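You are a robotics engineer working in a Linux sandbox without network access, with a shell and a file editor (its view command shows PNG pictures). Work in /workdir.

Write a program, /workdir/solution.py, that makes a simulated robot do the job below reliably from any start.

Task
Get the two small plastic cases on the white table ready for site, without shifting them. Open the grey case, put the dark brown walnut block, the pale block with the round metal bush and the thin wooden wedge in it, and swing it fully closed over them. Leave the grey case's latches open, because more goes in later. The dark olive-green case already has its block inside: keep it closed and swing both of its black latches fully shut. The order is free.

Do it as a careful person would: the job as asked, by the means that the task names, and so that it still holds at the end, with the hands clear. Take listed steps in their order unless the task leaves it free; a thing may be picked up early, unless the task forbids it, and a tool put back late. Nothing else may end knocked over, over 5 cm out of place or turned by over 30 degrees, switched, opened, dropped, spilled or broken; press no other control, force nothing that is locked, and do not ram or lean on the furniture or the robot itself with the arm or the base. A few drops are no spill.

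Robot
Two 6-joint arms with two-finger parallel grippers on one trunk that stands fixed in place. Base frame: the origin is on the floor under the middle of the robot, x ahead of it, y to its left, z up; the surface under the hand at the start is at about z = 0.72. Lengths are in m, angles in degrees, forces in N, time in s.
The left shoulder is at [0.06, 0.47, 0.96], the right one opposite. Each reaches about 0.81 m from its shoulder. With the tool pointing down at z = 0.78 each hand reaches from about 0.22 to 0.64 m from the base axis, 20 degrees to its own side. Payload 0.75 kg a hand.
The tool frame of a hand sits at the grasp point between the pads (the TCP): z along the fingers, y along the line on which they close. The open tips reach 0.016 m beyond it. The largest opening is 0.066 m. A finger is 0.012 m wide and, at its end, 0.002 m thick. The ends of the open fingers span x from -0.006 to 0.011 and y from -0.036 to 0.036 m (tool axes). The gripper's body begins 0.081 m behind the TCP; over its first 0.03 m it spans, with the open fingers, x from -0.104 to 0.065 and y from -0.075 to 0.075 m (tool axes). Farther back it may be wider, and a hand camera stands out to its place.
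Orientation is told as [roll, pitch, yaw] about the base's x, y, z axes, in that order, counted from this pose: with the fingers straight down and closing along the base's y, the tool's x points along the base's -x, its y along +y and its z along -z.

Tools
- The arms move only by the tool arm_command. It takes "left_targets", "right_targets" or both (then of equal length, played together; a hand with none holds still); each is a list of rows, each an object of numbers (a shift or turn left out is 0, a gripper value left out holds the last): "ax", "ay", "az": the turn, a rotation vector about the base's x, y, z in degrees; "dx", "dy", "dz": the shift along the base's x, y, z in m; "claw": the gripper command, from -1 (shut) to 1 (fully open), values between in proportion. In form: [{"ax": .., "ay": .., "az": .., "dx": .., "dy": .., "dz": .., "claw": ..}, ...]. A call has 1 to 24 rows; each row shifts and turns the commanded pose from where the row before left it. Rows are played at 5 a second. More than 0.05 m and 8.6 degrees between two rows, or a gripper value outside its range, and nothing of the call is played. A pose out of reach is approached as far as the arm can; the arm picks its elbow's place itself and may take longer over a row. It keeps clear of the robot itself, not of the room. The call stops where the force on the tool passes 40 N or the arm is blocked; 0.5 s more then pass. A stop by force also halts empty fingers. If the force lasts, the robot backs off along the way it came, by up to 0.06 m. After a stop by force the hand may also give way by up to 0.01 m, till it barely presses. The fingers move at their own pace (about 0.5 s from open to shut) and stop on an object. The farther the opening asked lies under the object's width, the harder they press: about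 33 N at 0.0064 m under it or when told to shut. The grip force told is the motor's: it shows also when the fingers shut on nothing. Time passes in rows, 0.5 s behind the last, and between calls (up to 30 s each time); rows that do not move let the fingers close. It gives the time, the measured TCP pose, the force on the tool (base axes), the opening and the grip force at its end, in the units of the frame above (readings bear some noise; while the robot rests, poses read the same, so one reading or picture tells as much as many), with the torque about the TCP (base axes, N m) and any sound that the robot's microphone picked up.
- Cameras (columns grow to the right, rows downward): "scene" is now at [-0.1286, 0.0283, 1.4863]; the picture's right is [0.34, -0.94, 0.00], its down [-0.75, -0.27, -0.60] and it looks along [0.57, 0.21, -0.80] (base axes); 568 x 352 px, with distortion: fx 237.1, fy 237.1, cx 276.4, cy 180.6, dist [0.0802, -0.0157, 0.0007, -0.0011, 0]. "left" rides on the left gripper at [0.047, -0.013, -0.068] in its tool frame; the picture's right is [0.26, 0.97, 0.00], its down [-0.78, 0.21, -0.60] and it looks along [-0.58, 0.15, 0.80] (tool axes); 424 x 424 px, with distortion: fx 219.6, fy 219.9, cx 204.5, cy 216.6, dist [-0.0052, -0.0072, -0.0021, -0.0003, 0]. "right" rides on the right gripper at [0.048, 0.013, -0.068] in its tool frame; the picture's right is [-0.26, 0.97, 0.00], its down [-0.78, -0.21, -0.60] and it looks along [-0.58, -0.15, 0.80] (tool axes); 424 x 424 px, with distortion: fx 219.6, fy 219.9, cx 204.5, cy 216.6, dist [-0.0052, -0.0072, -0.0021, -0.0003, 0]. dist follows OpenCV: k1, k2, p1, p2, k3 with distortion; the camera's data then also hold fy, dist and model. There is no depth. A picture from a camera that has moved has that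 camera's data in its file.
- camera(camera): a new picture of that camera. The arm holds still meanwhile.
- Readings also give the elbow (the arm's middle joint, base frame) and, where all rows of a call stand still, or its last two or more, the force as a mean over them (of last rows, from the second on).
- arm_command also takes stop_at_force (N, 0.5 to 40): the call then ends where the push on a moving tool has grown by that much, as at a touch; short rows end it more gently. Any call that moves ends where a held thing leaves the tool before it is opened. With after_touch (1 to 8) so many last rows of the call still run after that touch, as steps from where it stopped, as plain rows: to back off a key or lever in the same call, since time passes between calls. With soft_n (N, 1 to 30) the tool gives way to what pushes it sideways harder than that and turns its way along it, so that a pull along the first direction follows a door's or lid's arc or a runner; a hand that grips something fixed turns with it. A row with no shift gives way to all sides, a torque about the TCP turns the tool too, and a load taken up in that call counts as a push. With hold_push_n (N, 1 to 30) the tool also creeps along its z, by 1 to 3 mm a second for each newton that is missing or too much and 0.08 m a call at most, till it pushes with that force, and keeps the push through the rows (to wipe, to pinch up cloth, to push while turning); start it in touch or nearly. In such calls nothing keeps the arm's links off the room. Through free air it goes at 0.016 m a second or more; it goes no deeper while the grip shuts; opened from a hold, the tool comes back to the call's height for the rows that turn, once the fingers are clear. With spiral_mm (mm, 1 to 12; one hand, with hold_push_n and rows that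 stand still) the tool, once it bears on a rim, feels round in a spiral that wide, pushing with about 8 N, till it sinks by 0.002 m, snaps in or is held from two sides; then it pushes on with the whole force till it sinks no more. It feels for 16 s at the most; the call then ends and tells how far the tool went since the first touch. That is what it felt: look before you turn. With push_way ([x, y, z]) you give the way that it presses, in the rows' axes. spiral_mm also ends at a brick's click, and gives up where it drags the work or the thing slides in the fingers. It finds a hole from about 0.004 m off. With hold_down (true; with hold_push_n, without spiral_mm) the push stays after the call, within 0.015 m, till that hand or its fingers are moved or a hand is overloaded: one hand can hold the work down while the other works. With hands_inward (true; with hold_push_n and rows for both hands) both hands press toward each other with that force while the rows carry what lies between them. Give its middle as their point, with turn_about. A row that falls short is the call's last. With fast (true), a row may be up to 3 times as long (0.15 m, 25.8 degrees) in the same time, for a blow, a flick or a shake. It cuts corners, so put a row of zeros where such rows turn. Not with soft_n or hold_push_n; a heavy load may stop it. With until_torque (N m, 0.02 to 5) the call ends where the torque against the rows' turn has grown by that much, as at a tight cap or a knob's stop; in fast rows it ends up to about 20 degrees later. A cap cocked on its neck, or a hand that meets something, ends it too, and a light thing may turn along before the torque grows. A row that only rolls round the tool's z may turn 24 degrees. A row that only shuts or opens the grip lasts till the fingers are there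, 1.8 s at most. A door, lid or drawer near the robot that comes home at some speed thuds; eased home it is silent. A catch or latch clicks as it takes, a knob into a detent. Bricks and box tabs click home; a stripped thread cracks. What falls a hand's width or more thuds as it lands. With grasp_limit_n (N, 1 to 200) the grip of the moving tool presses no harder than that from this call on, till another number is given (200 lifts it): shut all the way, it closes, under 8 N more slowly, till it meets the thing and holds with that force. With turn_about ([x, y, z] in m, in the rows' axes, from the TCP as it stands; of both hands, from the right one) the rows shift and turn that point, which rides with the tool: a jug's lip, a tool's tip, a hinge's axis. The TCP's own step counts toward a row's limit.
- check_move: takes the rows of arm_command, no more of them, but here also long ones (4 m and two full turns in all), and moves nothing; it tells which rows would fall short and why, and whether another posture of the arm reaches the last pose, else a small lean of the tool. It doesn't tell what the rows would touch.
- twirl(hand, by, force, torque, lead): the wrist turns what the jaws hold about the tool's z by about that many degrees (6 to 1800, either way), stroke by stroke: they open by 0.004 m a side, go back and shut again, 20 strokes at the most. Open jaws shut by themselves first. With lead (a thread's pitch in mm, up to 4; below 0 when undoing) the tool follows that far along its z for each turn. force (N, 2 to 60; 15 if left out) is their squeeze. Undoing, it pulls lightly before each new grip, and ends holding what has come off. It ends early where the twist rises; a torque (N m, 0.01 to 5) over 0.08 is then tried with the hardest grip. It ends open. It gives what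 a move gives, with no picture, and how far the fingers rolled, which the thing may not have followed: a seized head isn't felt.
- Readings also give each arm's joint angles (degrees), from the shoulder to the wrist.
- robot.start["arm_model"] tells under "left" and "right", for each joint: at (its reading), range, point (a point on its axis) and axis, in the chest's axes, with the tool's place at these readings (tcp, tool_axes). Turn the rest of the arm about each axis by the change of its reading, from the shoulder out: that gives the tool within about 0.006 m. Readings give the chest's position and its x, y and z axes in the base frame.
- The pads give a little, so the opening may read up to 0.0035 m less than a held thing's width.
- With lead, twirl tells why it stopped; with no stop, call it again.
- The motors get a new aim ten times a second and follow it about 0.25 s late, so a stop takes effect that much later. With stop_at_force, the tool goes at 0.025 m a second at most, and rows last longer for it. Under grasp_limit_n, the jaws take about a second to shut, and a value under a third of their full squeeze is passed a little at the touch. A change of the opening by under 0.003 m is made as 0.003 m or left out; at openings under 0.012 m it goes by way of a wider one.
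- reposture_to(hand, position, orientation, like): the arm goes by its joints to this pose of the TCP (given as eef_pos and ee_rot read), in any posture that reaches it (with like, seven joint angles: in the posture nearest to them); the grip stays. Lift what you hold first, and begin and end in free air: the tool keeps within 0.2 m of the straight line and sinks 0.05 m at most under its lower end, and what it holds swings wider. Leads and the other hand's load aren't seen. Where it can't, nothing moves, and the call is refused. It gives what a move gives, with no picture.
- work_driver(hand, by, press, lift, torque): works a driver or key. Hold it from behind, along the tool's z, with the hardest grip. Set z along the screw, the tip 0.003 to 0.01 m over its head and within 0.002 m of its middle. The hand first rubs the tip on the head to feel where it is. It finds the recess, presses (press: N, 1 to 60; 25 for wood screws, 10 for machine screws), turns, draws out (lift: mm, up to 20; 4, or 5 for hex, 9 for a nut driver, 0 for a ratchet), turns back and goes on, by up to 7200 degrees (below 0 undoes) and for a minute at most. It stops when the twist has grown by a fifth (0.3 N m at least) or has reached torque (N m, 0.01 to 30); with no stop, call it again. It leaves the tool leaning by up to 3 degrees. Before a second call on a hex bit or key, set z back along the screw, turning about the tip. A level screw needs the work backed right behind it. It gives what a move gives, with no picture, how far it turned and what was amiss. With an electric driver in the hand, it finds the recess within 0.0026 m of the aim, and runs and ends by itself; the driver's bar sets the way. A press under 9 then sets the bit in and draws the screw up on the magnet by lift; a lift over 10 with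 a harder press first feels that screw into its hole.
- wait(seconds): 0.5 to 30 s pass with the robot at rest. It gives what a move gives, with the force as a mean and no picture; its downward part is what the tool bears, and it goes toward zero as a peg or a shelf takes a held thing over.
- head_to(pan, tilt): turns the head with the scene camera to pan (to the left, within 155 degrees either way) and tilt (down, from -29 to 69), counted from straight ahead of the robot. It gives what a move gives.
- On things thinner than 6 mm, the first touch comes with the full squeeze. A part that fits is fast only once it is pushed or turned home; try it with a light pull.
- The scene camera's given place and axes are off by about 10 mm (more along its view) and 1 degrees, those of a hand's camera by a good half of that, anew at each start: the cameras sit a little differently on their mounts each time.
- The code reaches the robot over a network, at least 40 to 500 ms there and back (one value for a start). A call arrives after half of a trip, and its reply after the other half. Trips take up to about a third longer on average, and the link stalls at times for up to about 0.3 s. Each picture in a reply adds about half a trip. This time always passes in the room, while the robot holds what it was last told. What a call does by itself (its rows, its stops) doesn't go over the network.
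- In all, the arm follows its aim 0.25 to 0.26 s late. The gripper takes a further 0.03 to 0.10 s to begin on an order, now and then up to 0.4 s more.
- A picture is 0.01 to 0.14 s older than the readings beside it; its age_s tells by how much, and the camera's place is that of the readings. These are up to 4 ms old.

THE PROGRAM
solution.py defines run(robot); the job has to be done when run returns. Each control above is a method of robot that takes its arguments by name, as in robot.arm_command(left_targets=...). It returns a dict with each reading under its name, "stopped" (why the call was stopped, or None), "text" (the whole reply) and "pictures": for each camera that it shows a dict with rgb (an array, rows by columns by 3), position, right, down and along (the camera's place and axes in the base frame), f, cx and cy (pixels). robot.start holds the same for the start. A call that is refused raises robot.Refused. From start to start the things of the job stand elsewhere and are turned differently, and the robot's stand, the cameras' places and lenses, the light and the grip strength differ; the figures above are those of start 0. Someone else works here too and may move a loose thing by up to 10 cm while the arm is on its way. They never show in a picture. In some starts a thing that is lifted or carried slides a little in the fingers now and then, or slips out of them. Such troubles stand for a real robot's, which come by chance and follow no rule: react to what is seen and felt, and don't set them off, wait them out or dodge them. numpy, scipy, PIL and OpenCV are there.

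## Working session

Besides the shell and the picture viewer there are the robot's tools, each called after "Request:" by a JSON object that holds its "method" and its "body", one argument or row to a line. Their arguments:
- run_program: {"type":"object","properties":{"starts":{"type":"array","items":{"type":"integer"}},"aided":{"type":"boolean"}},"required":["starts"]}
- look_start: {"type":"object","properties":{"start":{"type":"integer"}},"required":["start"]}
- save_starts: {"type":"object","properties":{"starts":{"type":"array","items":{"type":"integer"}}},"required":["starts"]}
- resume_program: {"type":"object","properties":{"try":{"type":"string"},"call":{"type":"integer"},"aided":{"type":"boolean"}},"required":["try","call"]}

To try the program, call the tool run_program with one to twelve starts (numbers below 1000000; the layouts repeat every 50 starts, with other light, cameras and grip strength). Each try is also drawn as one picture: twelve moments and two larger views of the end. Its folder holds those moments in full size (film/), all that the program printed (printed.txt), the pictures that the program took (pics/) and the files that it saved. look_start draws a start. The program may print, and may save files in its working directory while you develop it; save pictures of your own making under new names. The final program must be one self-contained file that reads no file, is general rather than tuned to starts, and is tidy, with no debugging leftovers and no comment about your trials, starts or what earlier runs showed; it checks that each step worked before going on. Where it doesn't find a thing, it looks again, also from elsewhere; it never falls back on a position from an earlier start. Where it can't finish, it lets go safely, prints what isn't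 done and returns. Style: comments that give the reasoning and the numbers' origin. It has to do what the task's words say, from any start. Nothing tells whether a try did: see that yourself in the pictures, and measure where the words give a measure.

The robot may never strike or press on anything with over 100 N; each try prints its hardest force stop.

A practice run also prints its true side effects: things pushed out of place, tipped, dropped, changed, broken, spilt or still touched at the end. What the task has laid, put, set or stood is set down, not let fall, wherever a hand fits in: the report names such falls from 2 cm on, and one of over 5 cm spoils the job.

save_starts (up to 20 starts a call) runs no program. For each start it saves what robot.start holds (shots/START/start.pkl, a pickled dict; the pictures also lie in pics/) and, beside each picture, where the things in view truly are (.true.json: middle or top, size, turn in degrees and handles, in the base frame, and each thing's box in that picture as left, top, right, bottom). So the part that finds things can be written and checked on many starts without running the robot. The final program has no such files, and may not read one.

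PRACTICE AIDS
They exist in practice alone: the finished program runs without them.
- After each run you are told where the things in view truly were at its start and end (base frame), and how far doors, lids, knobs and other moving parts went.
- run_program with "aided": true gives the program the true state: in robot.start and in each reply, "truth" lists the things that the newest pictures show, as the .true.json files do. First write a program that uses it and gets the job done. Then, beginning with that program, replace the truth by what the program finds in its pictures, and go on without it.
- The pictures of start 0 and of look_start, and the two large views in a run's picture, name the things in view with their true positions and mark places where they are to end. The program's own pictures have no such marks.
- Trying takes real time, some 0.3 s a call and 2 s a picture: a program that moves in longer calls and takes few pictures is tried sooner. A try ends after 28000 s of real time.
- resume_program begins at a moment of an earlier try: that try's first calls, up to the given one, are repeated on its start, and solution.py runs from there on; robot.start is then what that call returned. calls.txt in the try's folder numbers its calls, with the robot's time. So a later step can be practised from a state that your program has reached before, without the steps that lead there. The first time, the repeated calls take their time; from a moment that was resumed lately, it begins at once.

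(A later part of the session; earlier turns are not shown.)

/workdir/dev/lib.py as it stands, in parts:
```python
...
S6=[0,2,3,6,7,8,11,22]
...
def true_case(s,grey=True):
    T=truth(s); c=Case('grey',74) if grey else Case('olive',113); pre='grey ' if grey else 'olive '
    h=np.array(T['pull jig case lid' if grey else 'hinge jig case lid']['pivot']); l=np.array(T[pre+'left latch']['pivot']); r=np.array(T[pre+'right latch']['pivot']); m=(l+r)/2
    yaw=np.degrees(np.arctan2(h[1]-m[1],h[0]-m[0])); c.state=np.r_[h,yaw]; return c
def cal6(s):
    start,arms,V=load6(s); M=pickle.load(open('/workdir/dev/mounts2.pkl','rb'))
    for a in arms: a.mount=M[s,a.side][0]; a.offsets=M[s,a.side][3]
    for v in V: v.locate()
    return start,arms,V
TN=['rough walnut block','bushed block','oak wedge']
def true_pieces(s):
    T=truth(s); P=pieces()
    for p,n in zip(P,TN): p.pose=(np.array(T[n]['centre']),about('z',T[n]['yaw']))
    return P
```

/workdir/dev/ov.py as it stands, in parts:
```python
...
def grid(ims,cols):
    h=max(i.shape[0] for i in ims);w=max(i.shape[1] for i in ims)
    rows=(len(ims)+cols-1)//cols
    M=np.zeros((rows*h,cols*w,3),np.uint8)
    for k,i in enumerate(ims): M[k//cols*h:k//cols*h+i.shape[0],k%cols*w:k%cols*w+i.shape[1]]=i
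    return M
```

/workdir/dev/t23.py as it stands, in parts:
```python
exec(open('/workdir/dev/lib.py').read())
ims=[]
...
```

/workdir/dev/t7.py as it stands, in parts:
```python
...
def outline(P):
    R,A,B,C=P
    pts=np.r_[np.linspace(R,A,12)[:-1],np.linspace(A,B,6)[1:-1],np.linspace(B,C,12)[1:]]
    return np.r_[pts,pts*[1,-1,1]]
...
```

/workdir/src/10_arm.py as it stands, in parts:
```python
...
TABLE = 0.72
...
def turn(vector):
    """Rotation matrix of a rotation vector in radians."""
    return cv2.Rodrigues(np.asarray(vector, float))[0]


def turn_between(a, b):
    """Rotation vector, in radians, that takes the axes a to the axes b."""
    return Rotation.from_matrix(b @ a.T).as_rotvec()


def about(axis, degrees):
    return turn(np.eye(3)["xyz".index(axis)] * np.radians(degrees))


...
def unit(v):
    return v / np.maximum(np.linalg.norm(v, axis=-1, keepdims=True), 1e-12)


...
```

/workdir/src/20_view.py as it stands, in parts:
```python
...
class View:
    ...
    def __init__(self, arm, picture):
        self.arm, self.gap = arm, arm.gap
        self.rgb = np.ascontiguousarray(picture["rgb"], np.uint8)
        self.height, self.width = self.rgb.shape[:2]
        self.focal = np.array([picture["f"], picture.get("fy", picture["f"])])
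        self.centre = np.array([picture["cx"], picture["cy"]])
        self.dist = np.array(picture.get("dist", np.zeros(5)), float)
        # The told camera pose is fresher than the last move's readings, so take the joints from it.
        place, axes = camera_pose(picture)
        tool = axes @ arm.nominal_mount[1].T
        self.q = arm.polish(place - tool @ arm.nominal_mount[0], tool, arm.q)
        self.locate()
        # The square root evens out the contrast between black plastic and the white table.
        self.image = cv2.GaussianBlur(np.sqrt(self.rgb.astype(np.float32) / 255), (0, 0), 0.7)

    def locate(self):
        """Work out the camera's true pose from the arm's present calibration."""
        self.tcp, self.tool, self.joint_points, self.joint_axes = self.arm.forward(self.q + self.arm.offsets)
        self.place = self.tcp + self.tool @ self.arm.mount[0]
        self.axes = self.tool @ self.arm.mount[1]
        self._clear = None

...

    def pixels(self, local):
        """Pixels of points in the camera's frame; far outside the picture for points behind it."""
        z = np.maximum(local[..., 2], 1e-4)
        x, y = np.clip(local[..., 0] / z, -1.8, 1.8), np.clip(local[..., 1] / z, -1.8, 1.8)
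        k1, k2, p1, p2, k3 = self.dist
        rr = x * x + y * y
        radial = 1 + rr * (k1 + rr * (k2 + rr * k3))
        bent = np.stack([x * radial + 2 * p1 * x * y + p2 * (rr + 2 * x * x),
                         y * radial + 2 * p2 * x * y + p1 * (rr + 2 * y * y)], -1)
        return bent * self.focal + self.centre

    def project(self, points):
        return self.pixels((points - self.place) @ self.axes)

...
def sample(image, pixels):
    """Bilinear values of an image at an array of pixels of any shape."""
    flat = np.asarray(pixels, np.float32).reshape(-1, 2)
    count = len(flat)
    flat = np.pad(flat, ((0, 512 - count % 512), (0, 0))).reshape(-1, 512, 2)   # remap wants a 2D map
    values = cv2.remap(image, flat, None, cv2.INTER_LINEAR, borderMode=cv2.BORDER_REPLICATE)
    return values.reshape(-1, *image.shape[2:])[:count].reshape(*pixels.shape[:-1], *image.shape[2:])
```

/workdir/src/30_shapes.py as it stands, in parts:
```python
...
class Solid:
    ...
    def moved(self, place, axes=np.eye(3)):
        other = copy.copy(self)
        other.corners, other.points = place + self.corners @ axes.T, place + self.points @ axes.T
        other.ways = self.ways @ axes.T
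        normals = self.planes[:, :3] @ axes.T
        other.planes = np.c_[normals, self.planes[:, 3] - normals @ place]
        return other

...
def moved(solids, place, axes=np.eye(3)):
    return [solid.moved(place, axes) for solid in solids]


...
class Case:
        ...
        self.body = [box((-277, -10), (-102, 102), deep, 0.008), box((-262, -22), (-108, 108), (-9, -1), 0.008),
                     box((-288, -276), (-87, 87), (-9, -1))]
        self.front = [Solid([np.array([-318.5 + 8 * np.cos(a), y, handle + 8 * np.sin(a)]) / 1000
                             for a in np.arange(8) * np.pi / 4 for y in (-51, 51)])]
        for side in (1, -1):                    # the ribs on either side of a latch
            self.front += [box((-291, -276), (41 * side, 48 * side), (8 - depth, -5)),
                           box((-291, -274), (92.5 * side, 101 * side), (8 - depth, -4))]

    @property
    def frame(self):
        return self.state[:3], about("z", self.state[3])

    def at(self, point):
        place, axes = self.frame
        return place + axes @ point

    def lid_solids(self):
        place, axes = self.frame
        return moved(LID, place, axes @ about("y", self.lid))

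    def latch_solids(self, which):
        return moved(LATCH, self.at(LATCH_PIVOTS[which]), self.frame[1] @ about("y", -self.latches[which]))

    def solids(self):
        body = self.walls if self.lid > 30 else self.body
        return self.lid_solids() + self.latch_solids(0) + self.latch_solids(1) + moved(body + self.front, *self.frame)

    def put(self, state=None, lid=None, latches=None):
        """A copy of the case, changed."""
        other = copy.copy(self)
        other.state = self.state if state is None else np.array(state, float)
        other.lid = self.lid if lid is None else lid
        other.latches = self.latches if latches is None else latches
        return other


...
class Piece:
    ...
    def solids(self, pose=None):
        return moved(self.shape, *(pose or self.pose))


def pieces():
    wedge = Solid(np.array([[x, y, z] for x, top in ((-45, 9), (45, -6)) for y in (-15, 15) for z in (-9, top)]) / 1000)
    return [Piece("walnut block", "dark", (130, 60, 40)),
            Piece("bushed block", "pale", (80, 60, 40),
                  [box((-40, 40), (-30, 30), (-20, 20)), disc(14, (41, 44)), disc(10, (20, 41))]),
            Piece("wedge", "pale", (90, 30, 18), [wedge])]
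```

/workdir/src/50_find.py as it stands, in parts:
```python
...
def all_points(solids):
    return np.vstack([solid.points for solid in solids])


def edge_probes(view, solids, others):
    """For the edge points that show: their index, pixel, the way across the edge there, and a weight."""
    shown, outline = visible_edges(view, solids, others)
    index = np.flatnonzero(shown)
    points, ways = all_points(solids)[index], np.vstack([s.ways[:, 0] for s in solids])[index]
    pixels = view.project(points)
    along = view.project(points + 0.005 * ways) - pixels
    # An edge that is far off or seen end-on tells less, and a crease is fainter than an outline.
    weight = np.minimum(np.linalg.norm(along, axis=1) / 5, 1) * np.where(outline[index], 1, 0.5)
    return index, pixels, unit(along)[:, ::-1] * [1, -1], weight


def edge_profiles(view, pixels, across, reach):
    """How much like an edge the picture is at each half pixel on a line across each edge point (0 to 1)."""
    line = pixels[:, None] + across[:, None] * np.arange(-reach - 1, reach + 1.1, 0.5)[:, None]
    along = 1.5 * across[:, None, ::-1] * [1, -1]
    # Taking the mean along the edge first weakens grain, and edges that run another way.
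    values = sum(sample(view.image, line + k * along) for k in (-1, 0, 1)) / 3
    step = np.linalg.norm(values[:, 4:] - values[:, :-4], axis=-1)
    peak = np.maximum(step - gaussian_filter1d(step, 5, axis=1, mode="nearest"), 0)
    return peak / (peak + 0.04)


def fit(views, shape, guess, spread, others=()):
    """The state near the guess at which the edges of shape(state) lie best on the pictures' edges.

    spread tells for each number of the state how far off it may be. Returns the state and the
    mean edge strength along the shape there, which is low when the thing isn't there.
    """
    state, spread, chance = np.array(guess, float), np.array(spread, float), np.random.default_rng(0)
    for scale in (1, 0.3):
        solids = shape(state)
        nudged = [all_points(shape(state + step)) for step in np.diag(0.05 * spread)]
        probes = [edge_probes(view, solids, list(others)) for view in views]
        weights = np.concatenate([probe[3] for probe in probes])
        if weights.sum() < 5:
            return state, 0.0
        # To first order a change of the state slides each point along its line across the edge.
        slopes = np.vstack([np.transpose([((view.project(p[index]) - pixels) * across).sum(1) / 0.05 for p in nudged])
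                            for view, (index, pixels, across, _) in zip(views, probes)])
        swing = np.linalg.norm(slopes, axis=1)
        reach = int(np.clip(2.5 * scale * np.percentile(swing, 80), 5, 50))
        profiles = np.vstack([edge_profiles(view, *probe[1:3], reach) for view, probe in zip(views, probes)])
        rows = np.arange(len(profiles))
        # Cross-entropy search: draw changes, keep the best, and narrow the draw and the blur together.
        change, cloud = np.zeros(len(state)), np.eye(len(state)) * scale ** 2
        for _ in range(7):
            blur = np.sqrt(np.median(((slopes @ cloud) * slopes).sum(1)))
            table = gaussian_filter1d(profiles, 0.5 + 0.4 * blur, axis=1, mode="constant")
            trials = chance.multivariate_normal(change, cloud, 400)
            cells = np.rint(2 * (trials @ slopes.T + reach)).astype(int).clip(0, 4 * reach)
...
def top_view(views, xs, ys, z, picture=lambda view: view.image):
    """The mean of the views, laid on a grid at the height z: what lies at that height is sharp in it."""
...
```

View /workdir/dev/m1.png

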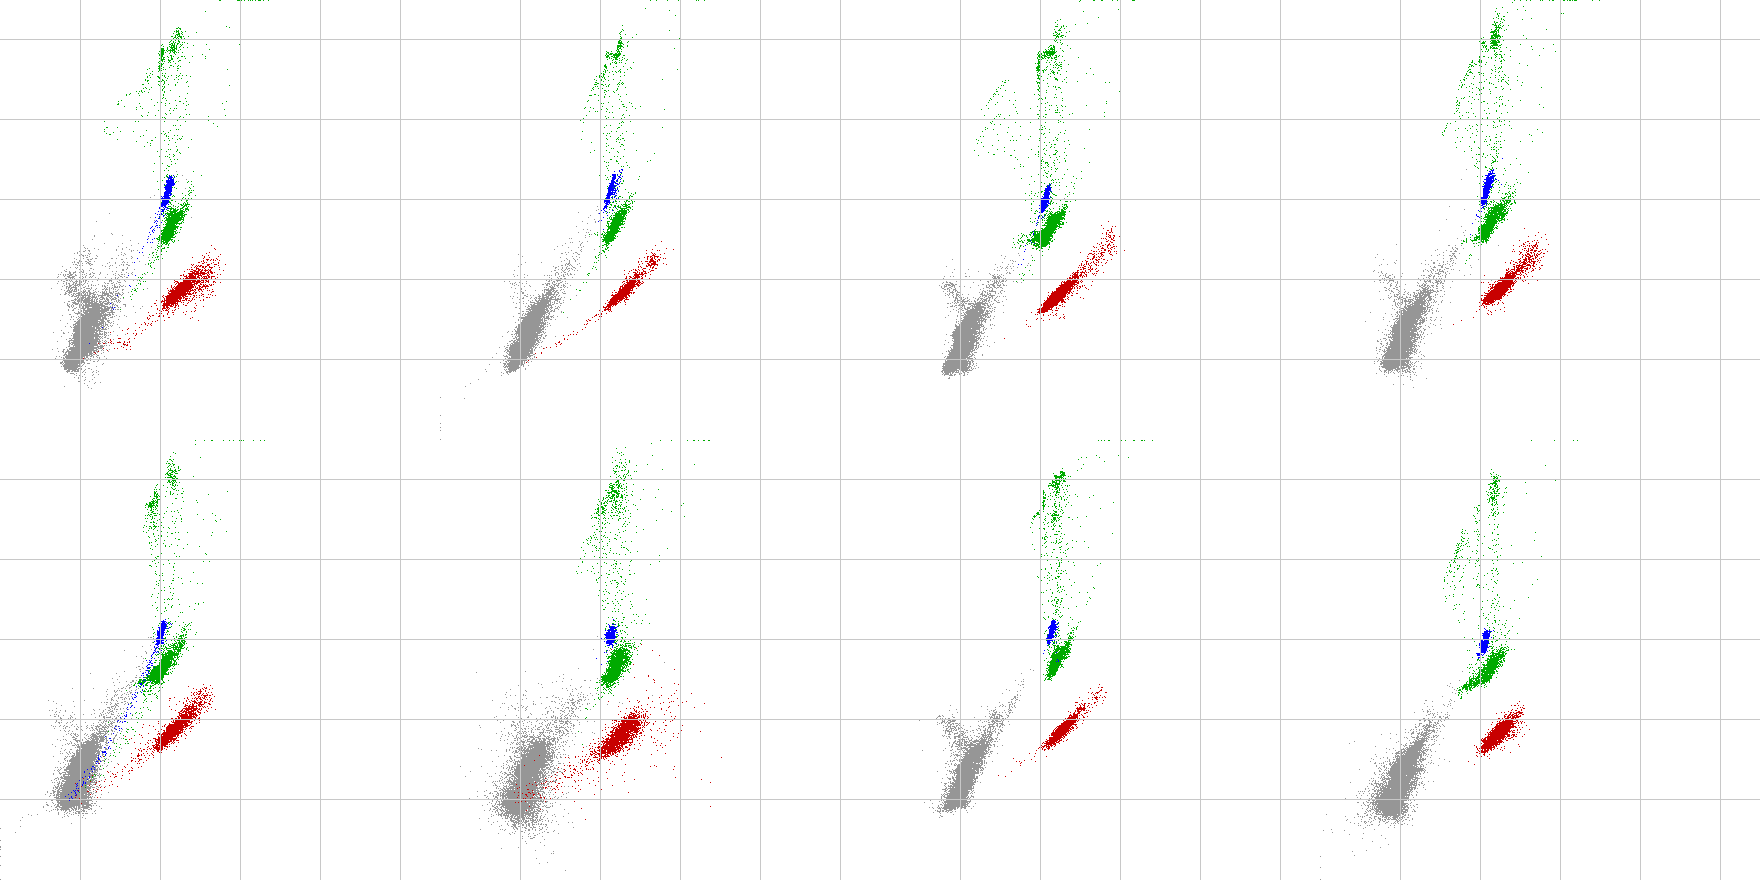

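```bash
cd /workdir; python3 - <<'E'
s=open('src/20_view.py').read()
s=s.replace('''        self.locate()
        # The square''','''        self.locate()
        self.tints = {}
        # The square''')
s=s.replace('''    def pixels(self, local):''','''    @property
    def logs(self):
        return np.log(cv2.GaussianBlur(self.rgb.astype(np.float32), (0, 0), 1) + 4)

    def tint(self, colour):
        """How well (0 to 1) each pixel has that colour.

        Against the table's white, log(R/G) and log(G/B) measure 0.25 and 0.17 on walnut, 0.22 and
        0.3 to 0.8 on pale wood and brass, and stay under 0.12 and 0.25 on the cases and the rag.
        """
        if colour not in self.tints:
            logs = self.logs - self.arm.white
            red, yellow = logs[..., 0] - logs[..., 1], logs[..., 1] - logs[..., 2]
            if colour == "dark":
                margin = np.minimum(red - 0.13, red - yellow + 0.01)
            elif colour == "pale":      # red no longer counts where it is clipped
                margin = np.minimum(np.where(self.rgb[..., 0] > 245, 1, red - 0.12), yellow - np.maximum(red, 0.22))
            else:                       # black
                margin = 0.1 * (-0.9 - logs[..., 1])
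            self.tints[colour] = np.clip(0.5 + margin / 0.06, 0, 1).astype(np.float32)
        return self.tints[colour]

    def pixels(self, local):''')
s+='''

def table_white(views):
    """The logarithm of the table's colour in one camera: the brightest fifth of its pictures."""
    logs = [view.logs.reshape(-1, 3) for view in views]
    return np.median([np.median(v[v.sum(1) > np.percentile(v.sum(1), 80)], 0) for v in logs], 0)
'''
open('src/20_view.py','w').write(s)

s=open('src/50_find.py').read()
s=s.replace('''    """For the edge points that show: their index, pixel, the way across the edge there, and a weight."""''','''    """For the edge points that show: their index, pixel, the way out across the edge, a weight, and whether on an outline."""''')
s=s.replace('''    points, ways = all_points(solids)[index], np.vstack([s.ways[:, 0] for s in solids])[index]
    pixels = view.project(points)
    along = view.project(points + 0.005 * ways) - pixels
''','''    points, ways = all_points(solids)[index], np.vstack([s.ways for s in solids])[index]
    pixels = view.project(points)
    along = view.project(points + 0.005 * ways[:, 0]) - pixels
    across = unit(along)[:, ::-1] * [1, -1]
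    outward = view.project(points + 0.001 * (ways[:, 1] + ways[:, 2])) - pixels
    across[(across * outward).sum(1) < 0] *= -1
''')
s=s.replace("    return index, pixels, unit(along)[:, ::-1] * [1, -1], weight","    return index, pixels, across, weight, outline[index]")
s=s.replace("def edge_profiles(view, pixels, across, reach):\n","def edge_profiles(view, probes, reach, colour):\n")
s=s.replace('''    line = pixels[:, None] + across''','''    _, pixels, across, _, outline = probes
    line = pixels[:, None] + across''')
s=s.replace('''    return peak / (peak + 0.04)
''','''    profiles = peak / (peak + 0.04)
    if colour:                          # it has to lie inside the edge, and to end at an outline
        inner, outer = (sample(view.tint(colour), line[:, 2:-2] + k * across[:, None]) for k in (-2.5, 2.5))
        profiles *= inner * (1 - 0.6 * outer * outline[:, None])
    return profiles
''')
s=s.replace("def fit(views, shape, guess, spread, others=()):","def fit(views, shape, guess, spread, others=(), colour=None):")
s=s.replace("(index, pixels, across, _) in zip","(index, pixels, across, *_) in zip").replace("edge_profiles(view, *probe[1:3], reach)","edge_profiles(view, probe, reach, colour)")
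s+='''

def fit_piece(views, piece, pose, spread, others):
    """Fit a piece's pose; spread holds how far it may be off along x, y, z (m) and about them (degrees)."""
    def posed(state):
        return pose[0] + state[:3], turn(np.radians(state[3:])) @ pose[1]

    state, strength = fit(views, lambda state: piece.solids(posed(state)), np.zeros(6),
                          np.maximum(spread, 1e-6), others, piece.colour)
    return strength, posed(state)


def piece_guesses(views, piece, count=3):
    """Likely poses of a piece, on its foot or on its side, from the patches of its colour."""
    cell = 0.004
    xs, ys = np.arange(0.18, 0.78, cell), np.arange(-0.3, 0.7, cell)
    spots = np.stack(np.meshgrid(*[np.arange(-24, 25) * cell] * 2, indexing="ij"), -1)
    guesses = []
    for rest in (np.eye(3), about("x", 90)):
        half = np.abs(rest @ piece.size) / 2
        z = TABLE + 0.003 + half[2]         # midway between the table and the case's floor
        top, _ = top_view(views, xs, ys, z, lambda view: view.tint(piece.colour))
        yaws, scores = np.arange(0, 180, 10), []
        for yaw in yaws:
            outside = (np.abs(spots @ about("z", yaw)[:2, :2]) - half[:2]).max(-1)
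            inner, border = outside < 0, (outside > 0.004) & (outside < 0.024)
            scores.append(cv2.filter2D(top, -1, (inner / inner.sum() - border / border.sum()).astype(np.float32)))
        scores = np.array(scores)
        for _ in range(count):
            k, i, j = np.unravel_index(scores.argmax(), scores.shape)
            if scores[k, i, j] > 0.2:
                guesses += [(np.array([xs[i], ys[j], z]), about("z", yaws[k]) @ rest @ twin) for twin in piece.twins(rest)]
            scores[:, max(i - 8, 0):i + 9, max(j - 8, 0):j + 9] = 0
    return guesses
'''
open('src/50_find.py','w').write(s)
s=open('src/30_shapes.py').read()
s=s.replace('''        return moved(self.shape, *(pose or self.pose))
''','''        return moved(self.shape, *(pose or self.pose))

    def twins(self, rest):
        """Turns that look alike from above when the piece rests that way, but are not."""
        if self.name == "wedge" or (self.name == "bushed block" and rest[2, 2] < 0.5):
            return [np.eye(3), rest.T @ about("z", 180) @ rest]
        return [np.eye(3)]
''')
open('src/30_shapes.py','w').write(s)
s=open('dev/lib.py').read()
s=s.replace("    for v in V: v.locate()\n    return start,arms,V","    for v in V: v.locate()\n    for a in arms: a.white=table_white([v for v in V if v.arm is a])\n    return start,arms,V")
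open('dev/lib.py','w').write(s)
E
cat > dev/t24.py <<'E'
exec(open('/workdir/dev/lib.py').read())
ims=[]
for s in S6:
    start,arms,V=cal6(s); W=[v for v in V if v.arm.side=='left']; P=true_pieces(s); C=true_case(s).solids()+true_case(s,False).solids()
    for p in P:
        t=time.time(); R=[]
        for g in piece_guesses(W,p):
            q,pose=fit_piece(W,p,g,[0.008,0.008,0.003,0,0,8],C); R.append((q,pose))
        R.sort(key=lambda r:-r[0]); q,pose=R[0]
        print(s,p.name[:6],f'{time.time()-t:.1f}s',((pose[0]-p.pose[0])*1000).round(1),np.degrees(turn_between(p.pose[1],pose[1])).round(1),' '.join(f"{r[0]:.2f}{'*' if np.linalg.norm(r[1][0]-p.pose[0])<0.03 else ''}" for r in R))
    xs,ys=np.arange(0.1,0.8,0.003),np.arange(0.0,0.8,0.003)
    a,w=top_view(W,xs,ys,0.72); b,_=top_view(W,xs,ys,0.72,lambda v:v.tint('black')); c,_=top_view(W,xs,ys,0.9,lambda v:v.tint('black'))
    ims.append((np.vstack([a[...,::-1]**2,np.dstack([b,b>0.9,c>0.9])])*255).astype(np.uint8))
cv2.imwrite('dev/m1.png',grid(ims,4))
E
python3 dev/t24.py
```

```text
0 walnut 0.8s [4.9 0.2 1.5] [  0.   -0.  179.8] 0.78* 0.46 0.44* 0.44* 0.41 0.23
0 bushed 1.2s [ 3.6 -0.5 -0. ] [ 0.  -0.  -0.3] 0.49* 0.24* 0.22 0.21* 0.17 0.12 0.11 0.10 0.09
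0 wedge 1.0s [ 3.4 -0.8  0.3] [0.  0.  0.6] 0.60* 0.46* 0.30 0.29 0.27 0.26 0.25* 0.25 0.24 0.24 0.23* 0.22
2 walnut 0.8s [ 4.4 -2.5 -0.5] [ 0.   0.  -0.3] 0.70* 0.40* 0.39* 0.35 0.32 0.12
2 bushed 1.0s [ 2.8 -1.4 -1.8] [ -0.   -0.  179.8] 0.44* 0.23* 0.20 0.18 0.16* 0.15 0.13 0.11 0.10
2 wedge 1.0s [ 1.  -2.2 -0.6] [-0.   0.  -1.1] 0.56* 0.48* 0.31 0.30 0.30* 0.30 0.26 0.26 0.24 0.22 0.22* 0.19
3 walnut 0.8s [ 2.  -1.6 -0.6] [ -0.   -0.  179.9] 0.64* 0.31 0.29 0.29* 0.13 0.11
3 bushed 1.1s [ 1.4 -2.  -2.4] [  -0.    -0.  -179.6] 0.40* 0.20* 0.19 0.18 0.16* 0.12 0.12 0.11 0.11
3 wedge 1.0s [ 1.2 -2.3 -2.1] [ 0.   0.  -0.1] 0.50* 0.41* 0.26 0.25 0.24 0.24 0.23 0.22 0.21* 0.16* 0.14 0.13
6 walnut 0.8s [-0.2  1.9 -1.3] [  -0.     0.  -179.3] 0.75* 0.43* 0.43* 0.40 0.38 0.13
6 bushed 1.1s [ 0.2  1.5 -2.2] [-0.   0.   0.3] 0.46* 0.22 0.20* 0.19 0.18* 0.16 0.13 0.11 0.07
6 wedge 1.0s [ 0.9  0.8 -1.2] [ 0.  -0.   0.6] 0.60* 0.49* 0.33 0.29 0.28 0.27 0.25 0.23* 0.23* 0.19 0.19 0.19
7 walnut 0.8s [ 4.3  4.1 -1.6] [   0.     0.  -179.2] 0.73* 0.52* 0.39* 0.39 0.33 0.23
7 bushed 1.0s [ 4.5  2.9 -0.8] [0.  0.  0.5] 0.45* 0.21* 0.19* 0.19 0.18 0.15 0.14 0.14 0.14
7 wedge 0.9s [ 6.2  3.3 -0.5] [0.  0.  0.6] 0.56* 0.46* 0.36 0.33 0.30 0.28 0.27* 0.26 0.25 0.25 0.23 0.21*
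8 walnut 0.8s [-2.   3.4 -0.9] [  -0.    -0.  -179.8] 0.68* 0.32 0.29 0.26* 0.16* 0.14
8 bushed 1.0s [-1.7  3.  -1.4] [-0.  0.  0.] 0.42* 0.20* 0.20 0.16 0.15 0.15* 0.13 0.12 0.11
8 wedge 0.8s [-0.9  3.3  0.5] [ 0.  0. -0.] 0.49* 0.43* 0.27 0.27 0.26 0.25* 0.25 0.24 0.22 0.21* 0.13 0.13
11 walnut 0.7s [-1.4  0.7 -0.5] [0.  0.  0.2] 0.71* 0.33 0.31 0.29* 0.23* 0.16*
11 bushed 1.0s [-0.8  0.1 -1.4] [  -0.     0.  -179.8] 0.42* 0.20 0.19* 0.18* 0.15 0.11 0.09 0.09 0.07
11 wedge 0.9s [-0.6 -0.  -1.2] [-0.  -0.   0.5] 0.47* 0.38* 0.30* 0.27 0.26 0.26 0.26 0.23 0.18* 0.16* 0.12 0.11
22 walnut 0.7s [0.1 0.1 0.9] [  0.    0.  179.9] 0.68* 0.34 0.32 0.23* 0.16 0.16*
22 bushed 0.9s [-0.2 -0.4 -0.8] [0.  0.  0.2] 0.44* 0.24* 0.22 0.20 0.19 0.18* 0.13 0.12 0.11
22 wedge 0.8s [-0.8 -0.4  0.1] [ 0.  -0.  -0.1] 0.50* 0.44* 0.30 0.29 0.28 0.27 0.27* 0.26 0.26 0.25 0.25 0.22*
```

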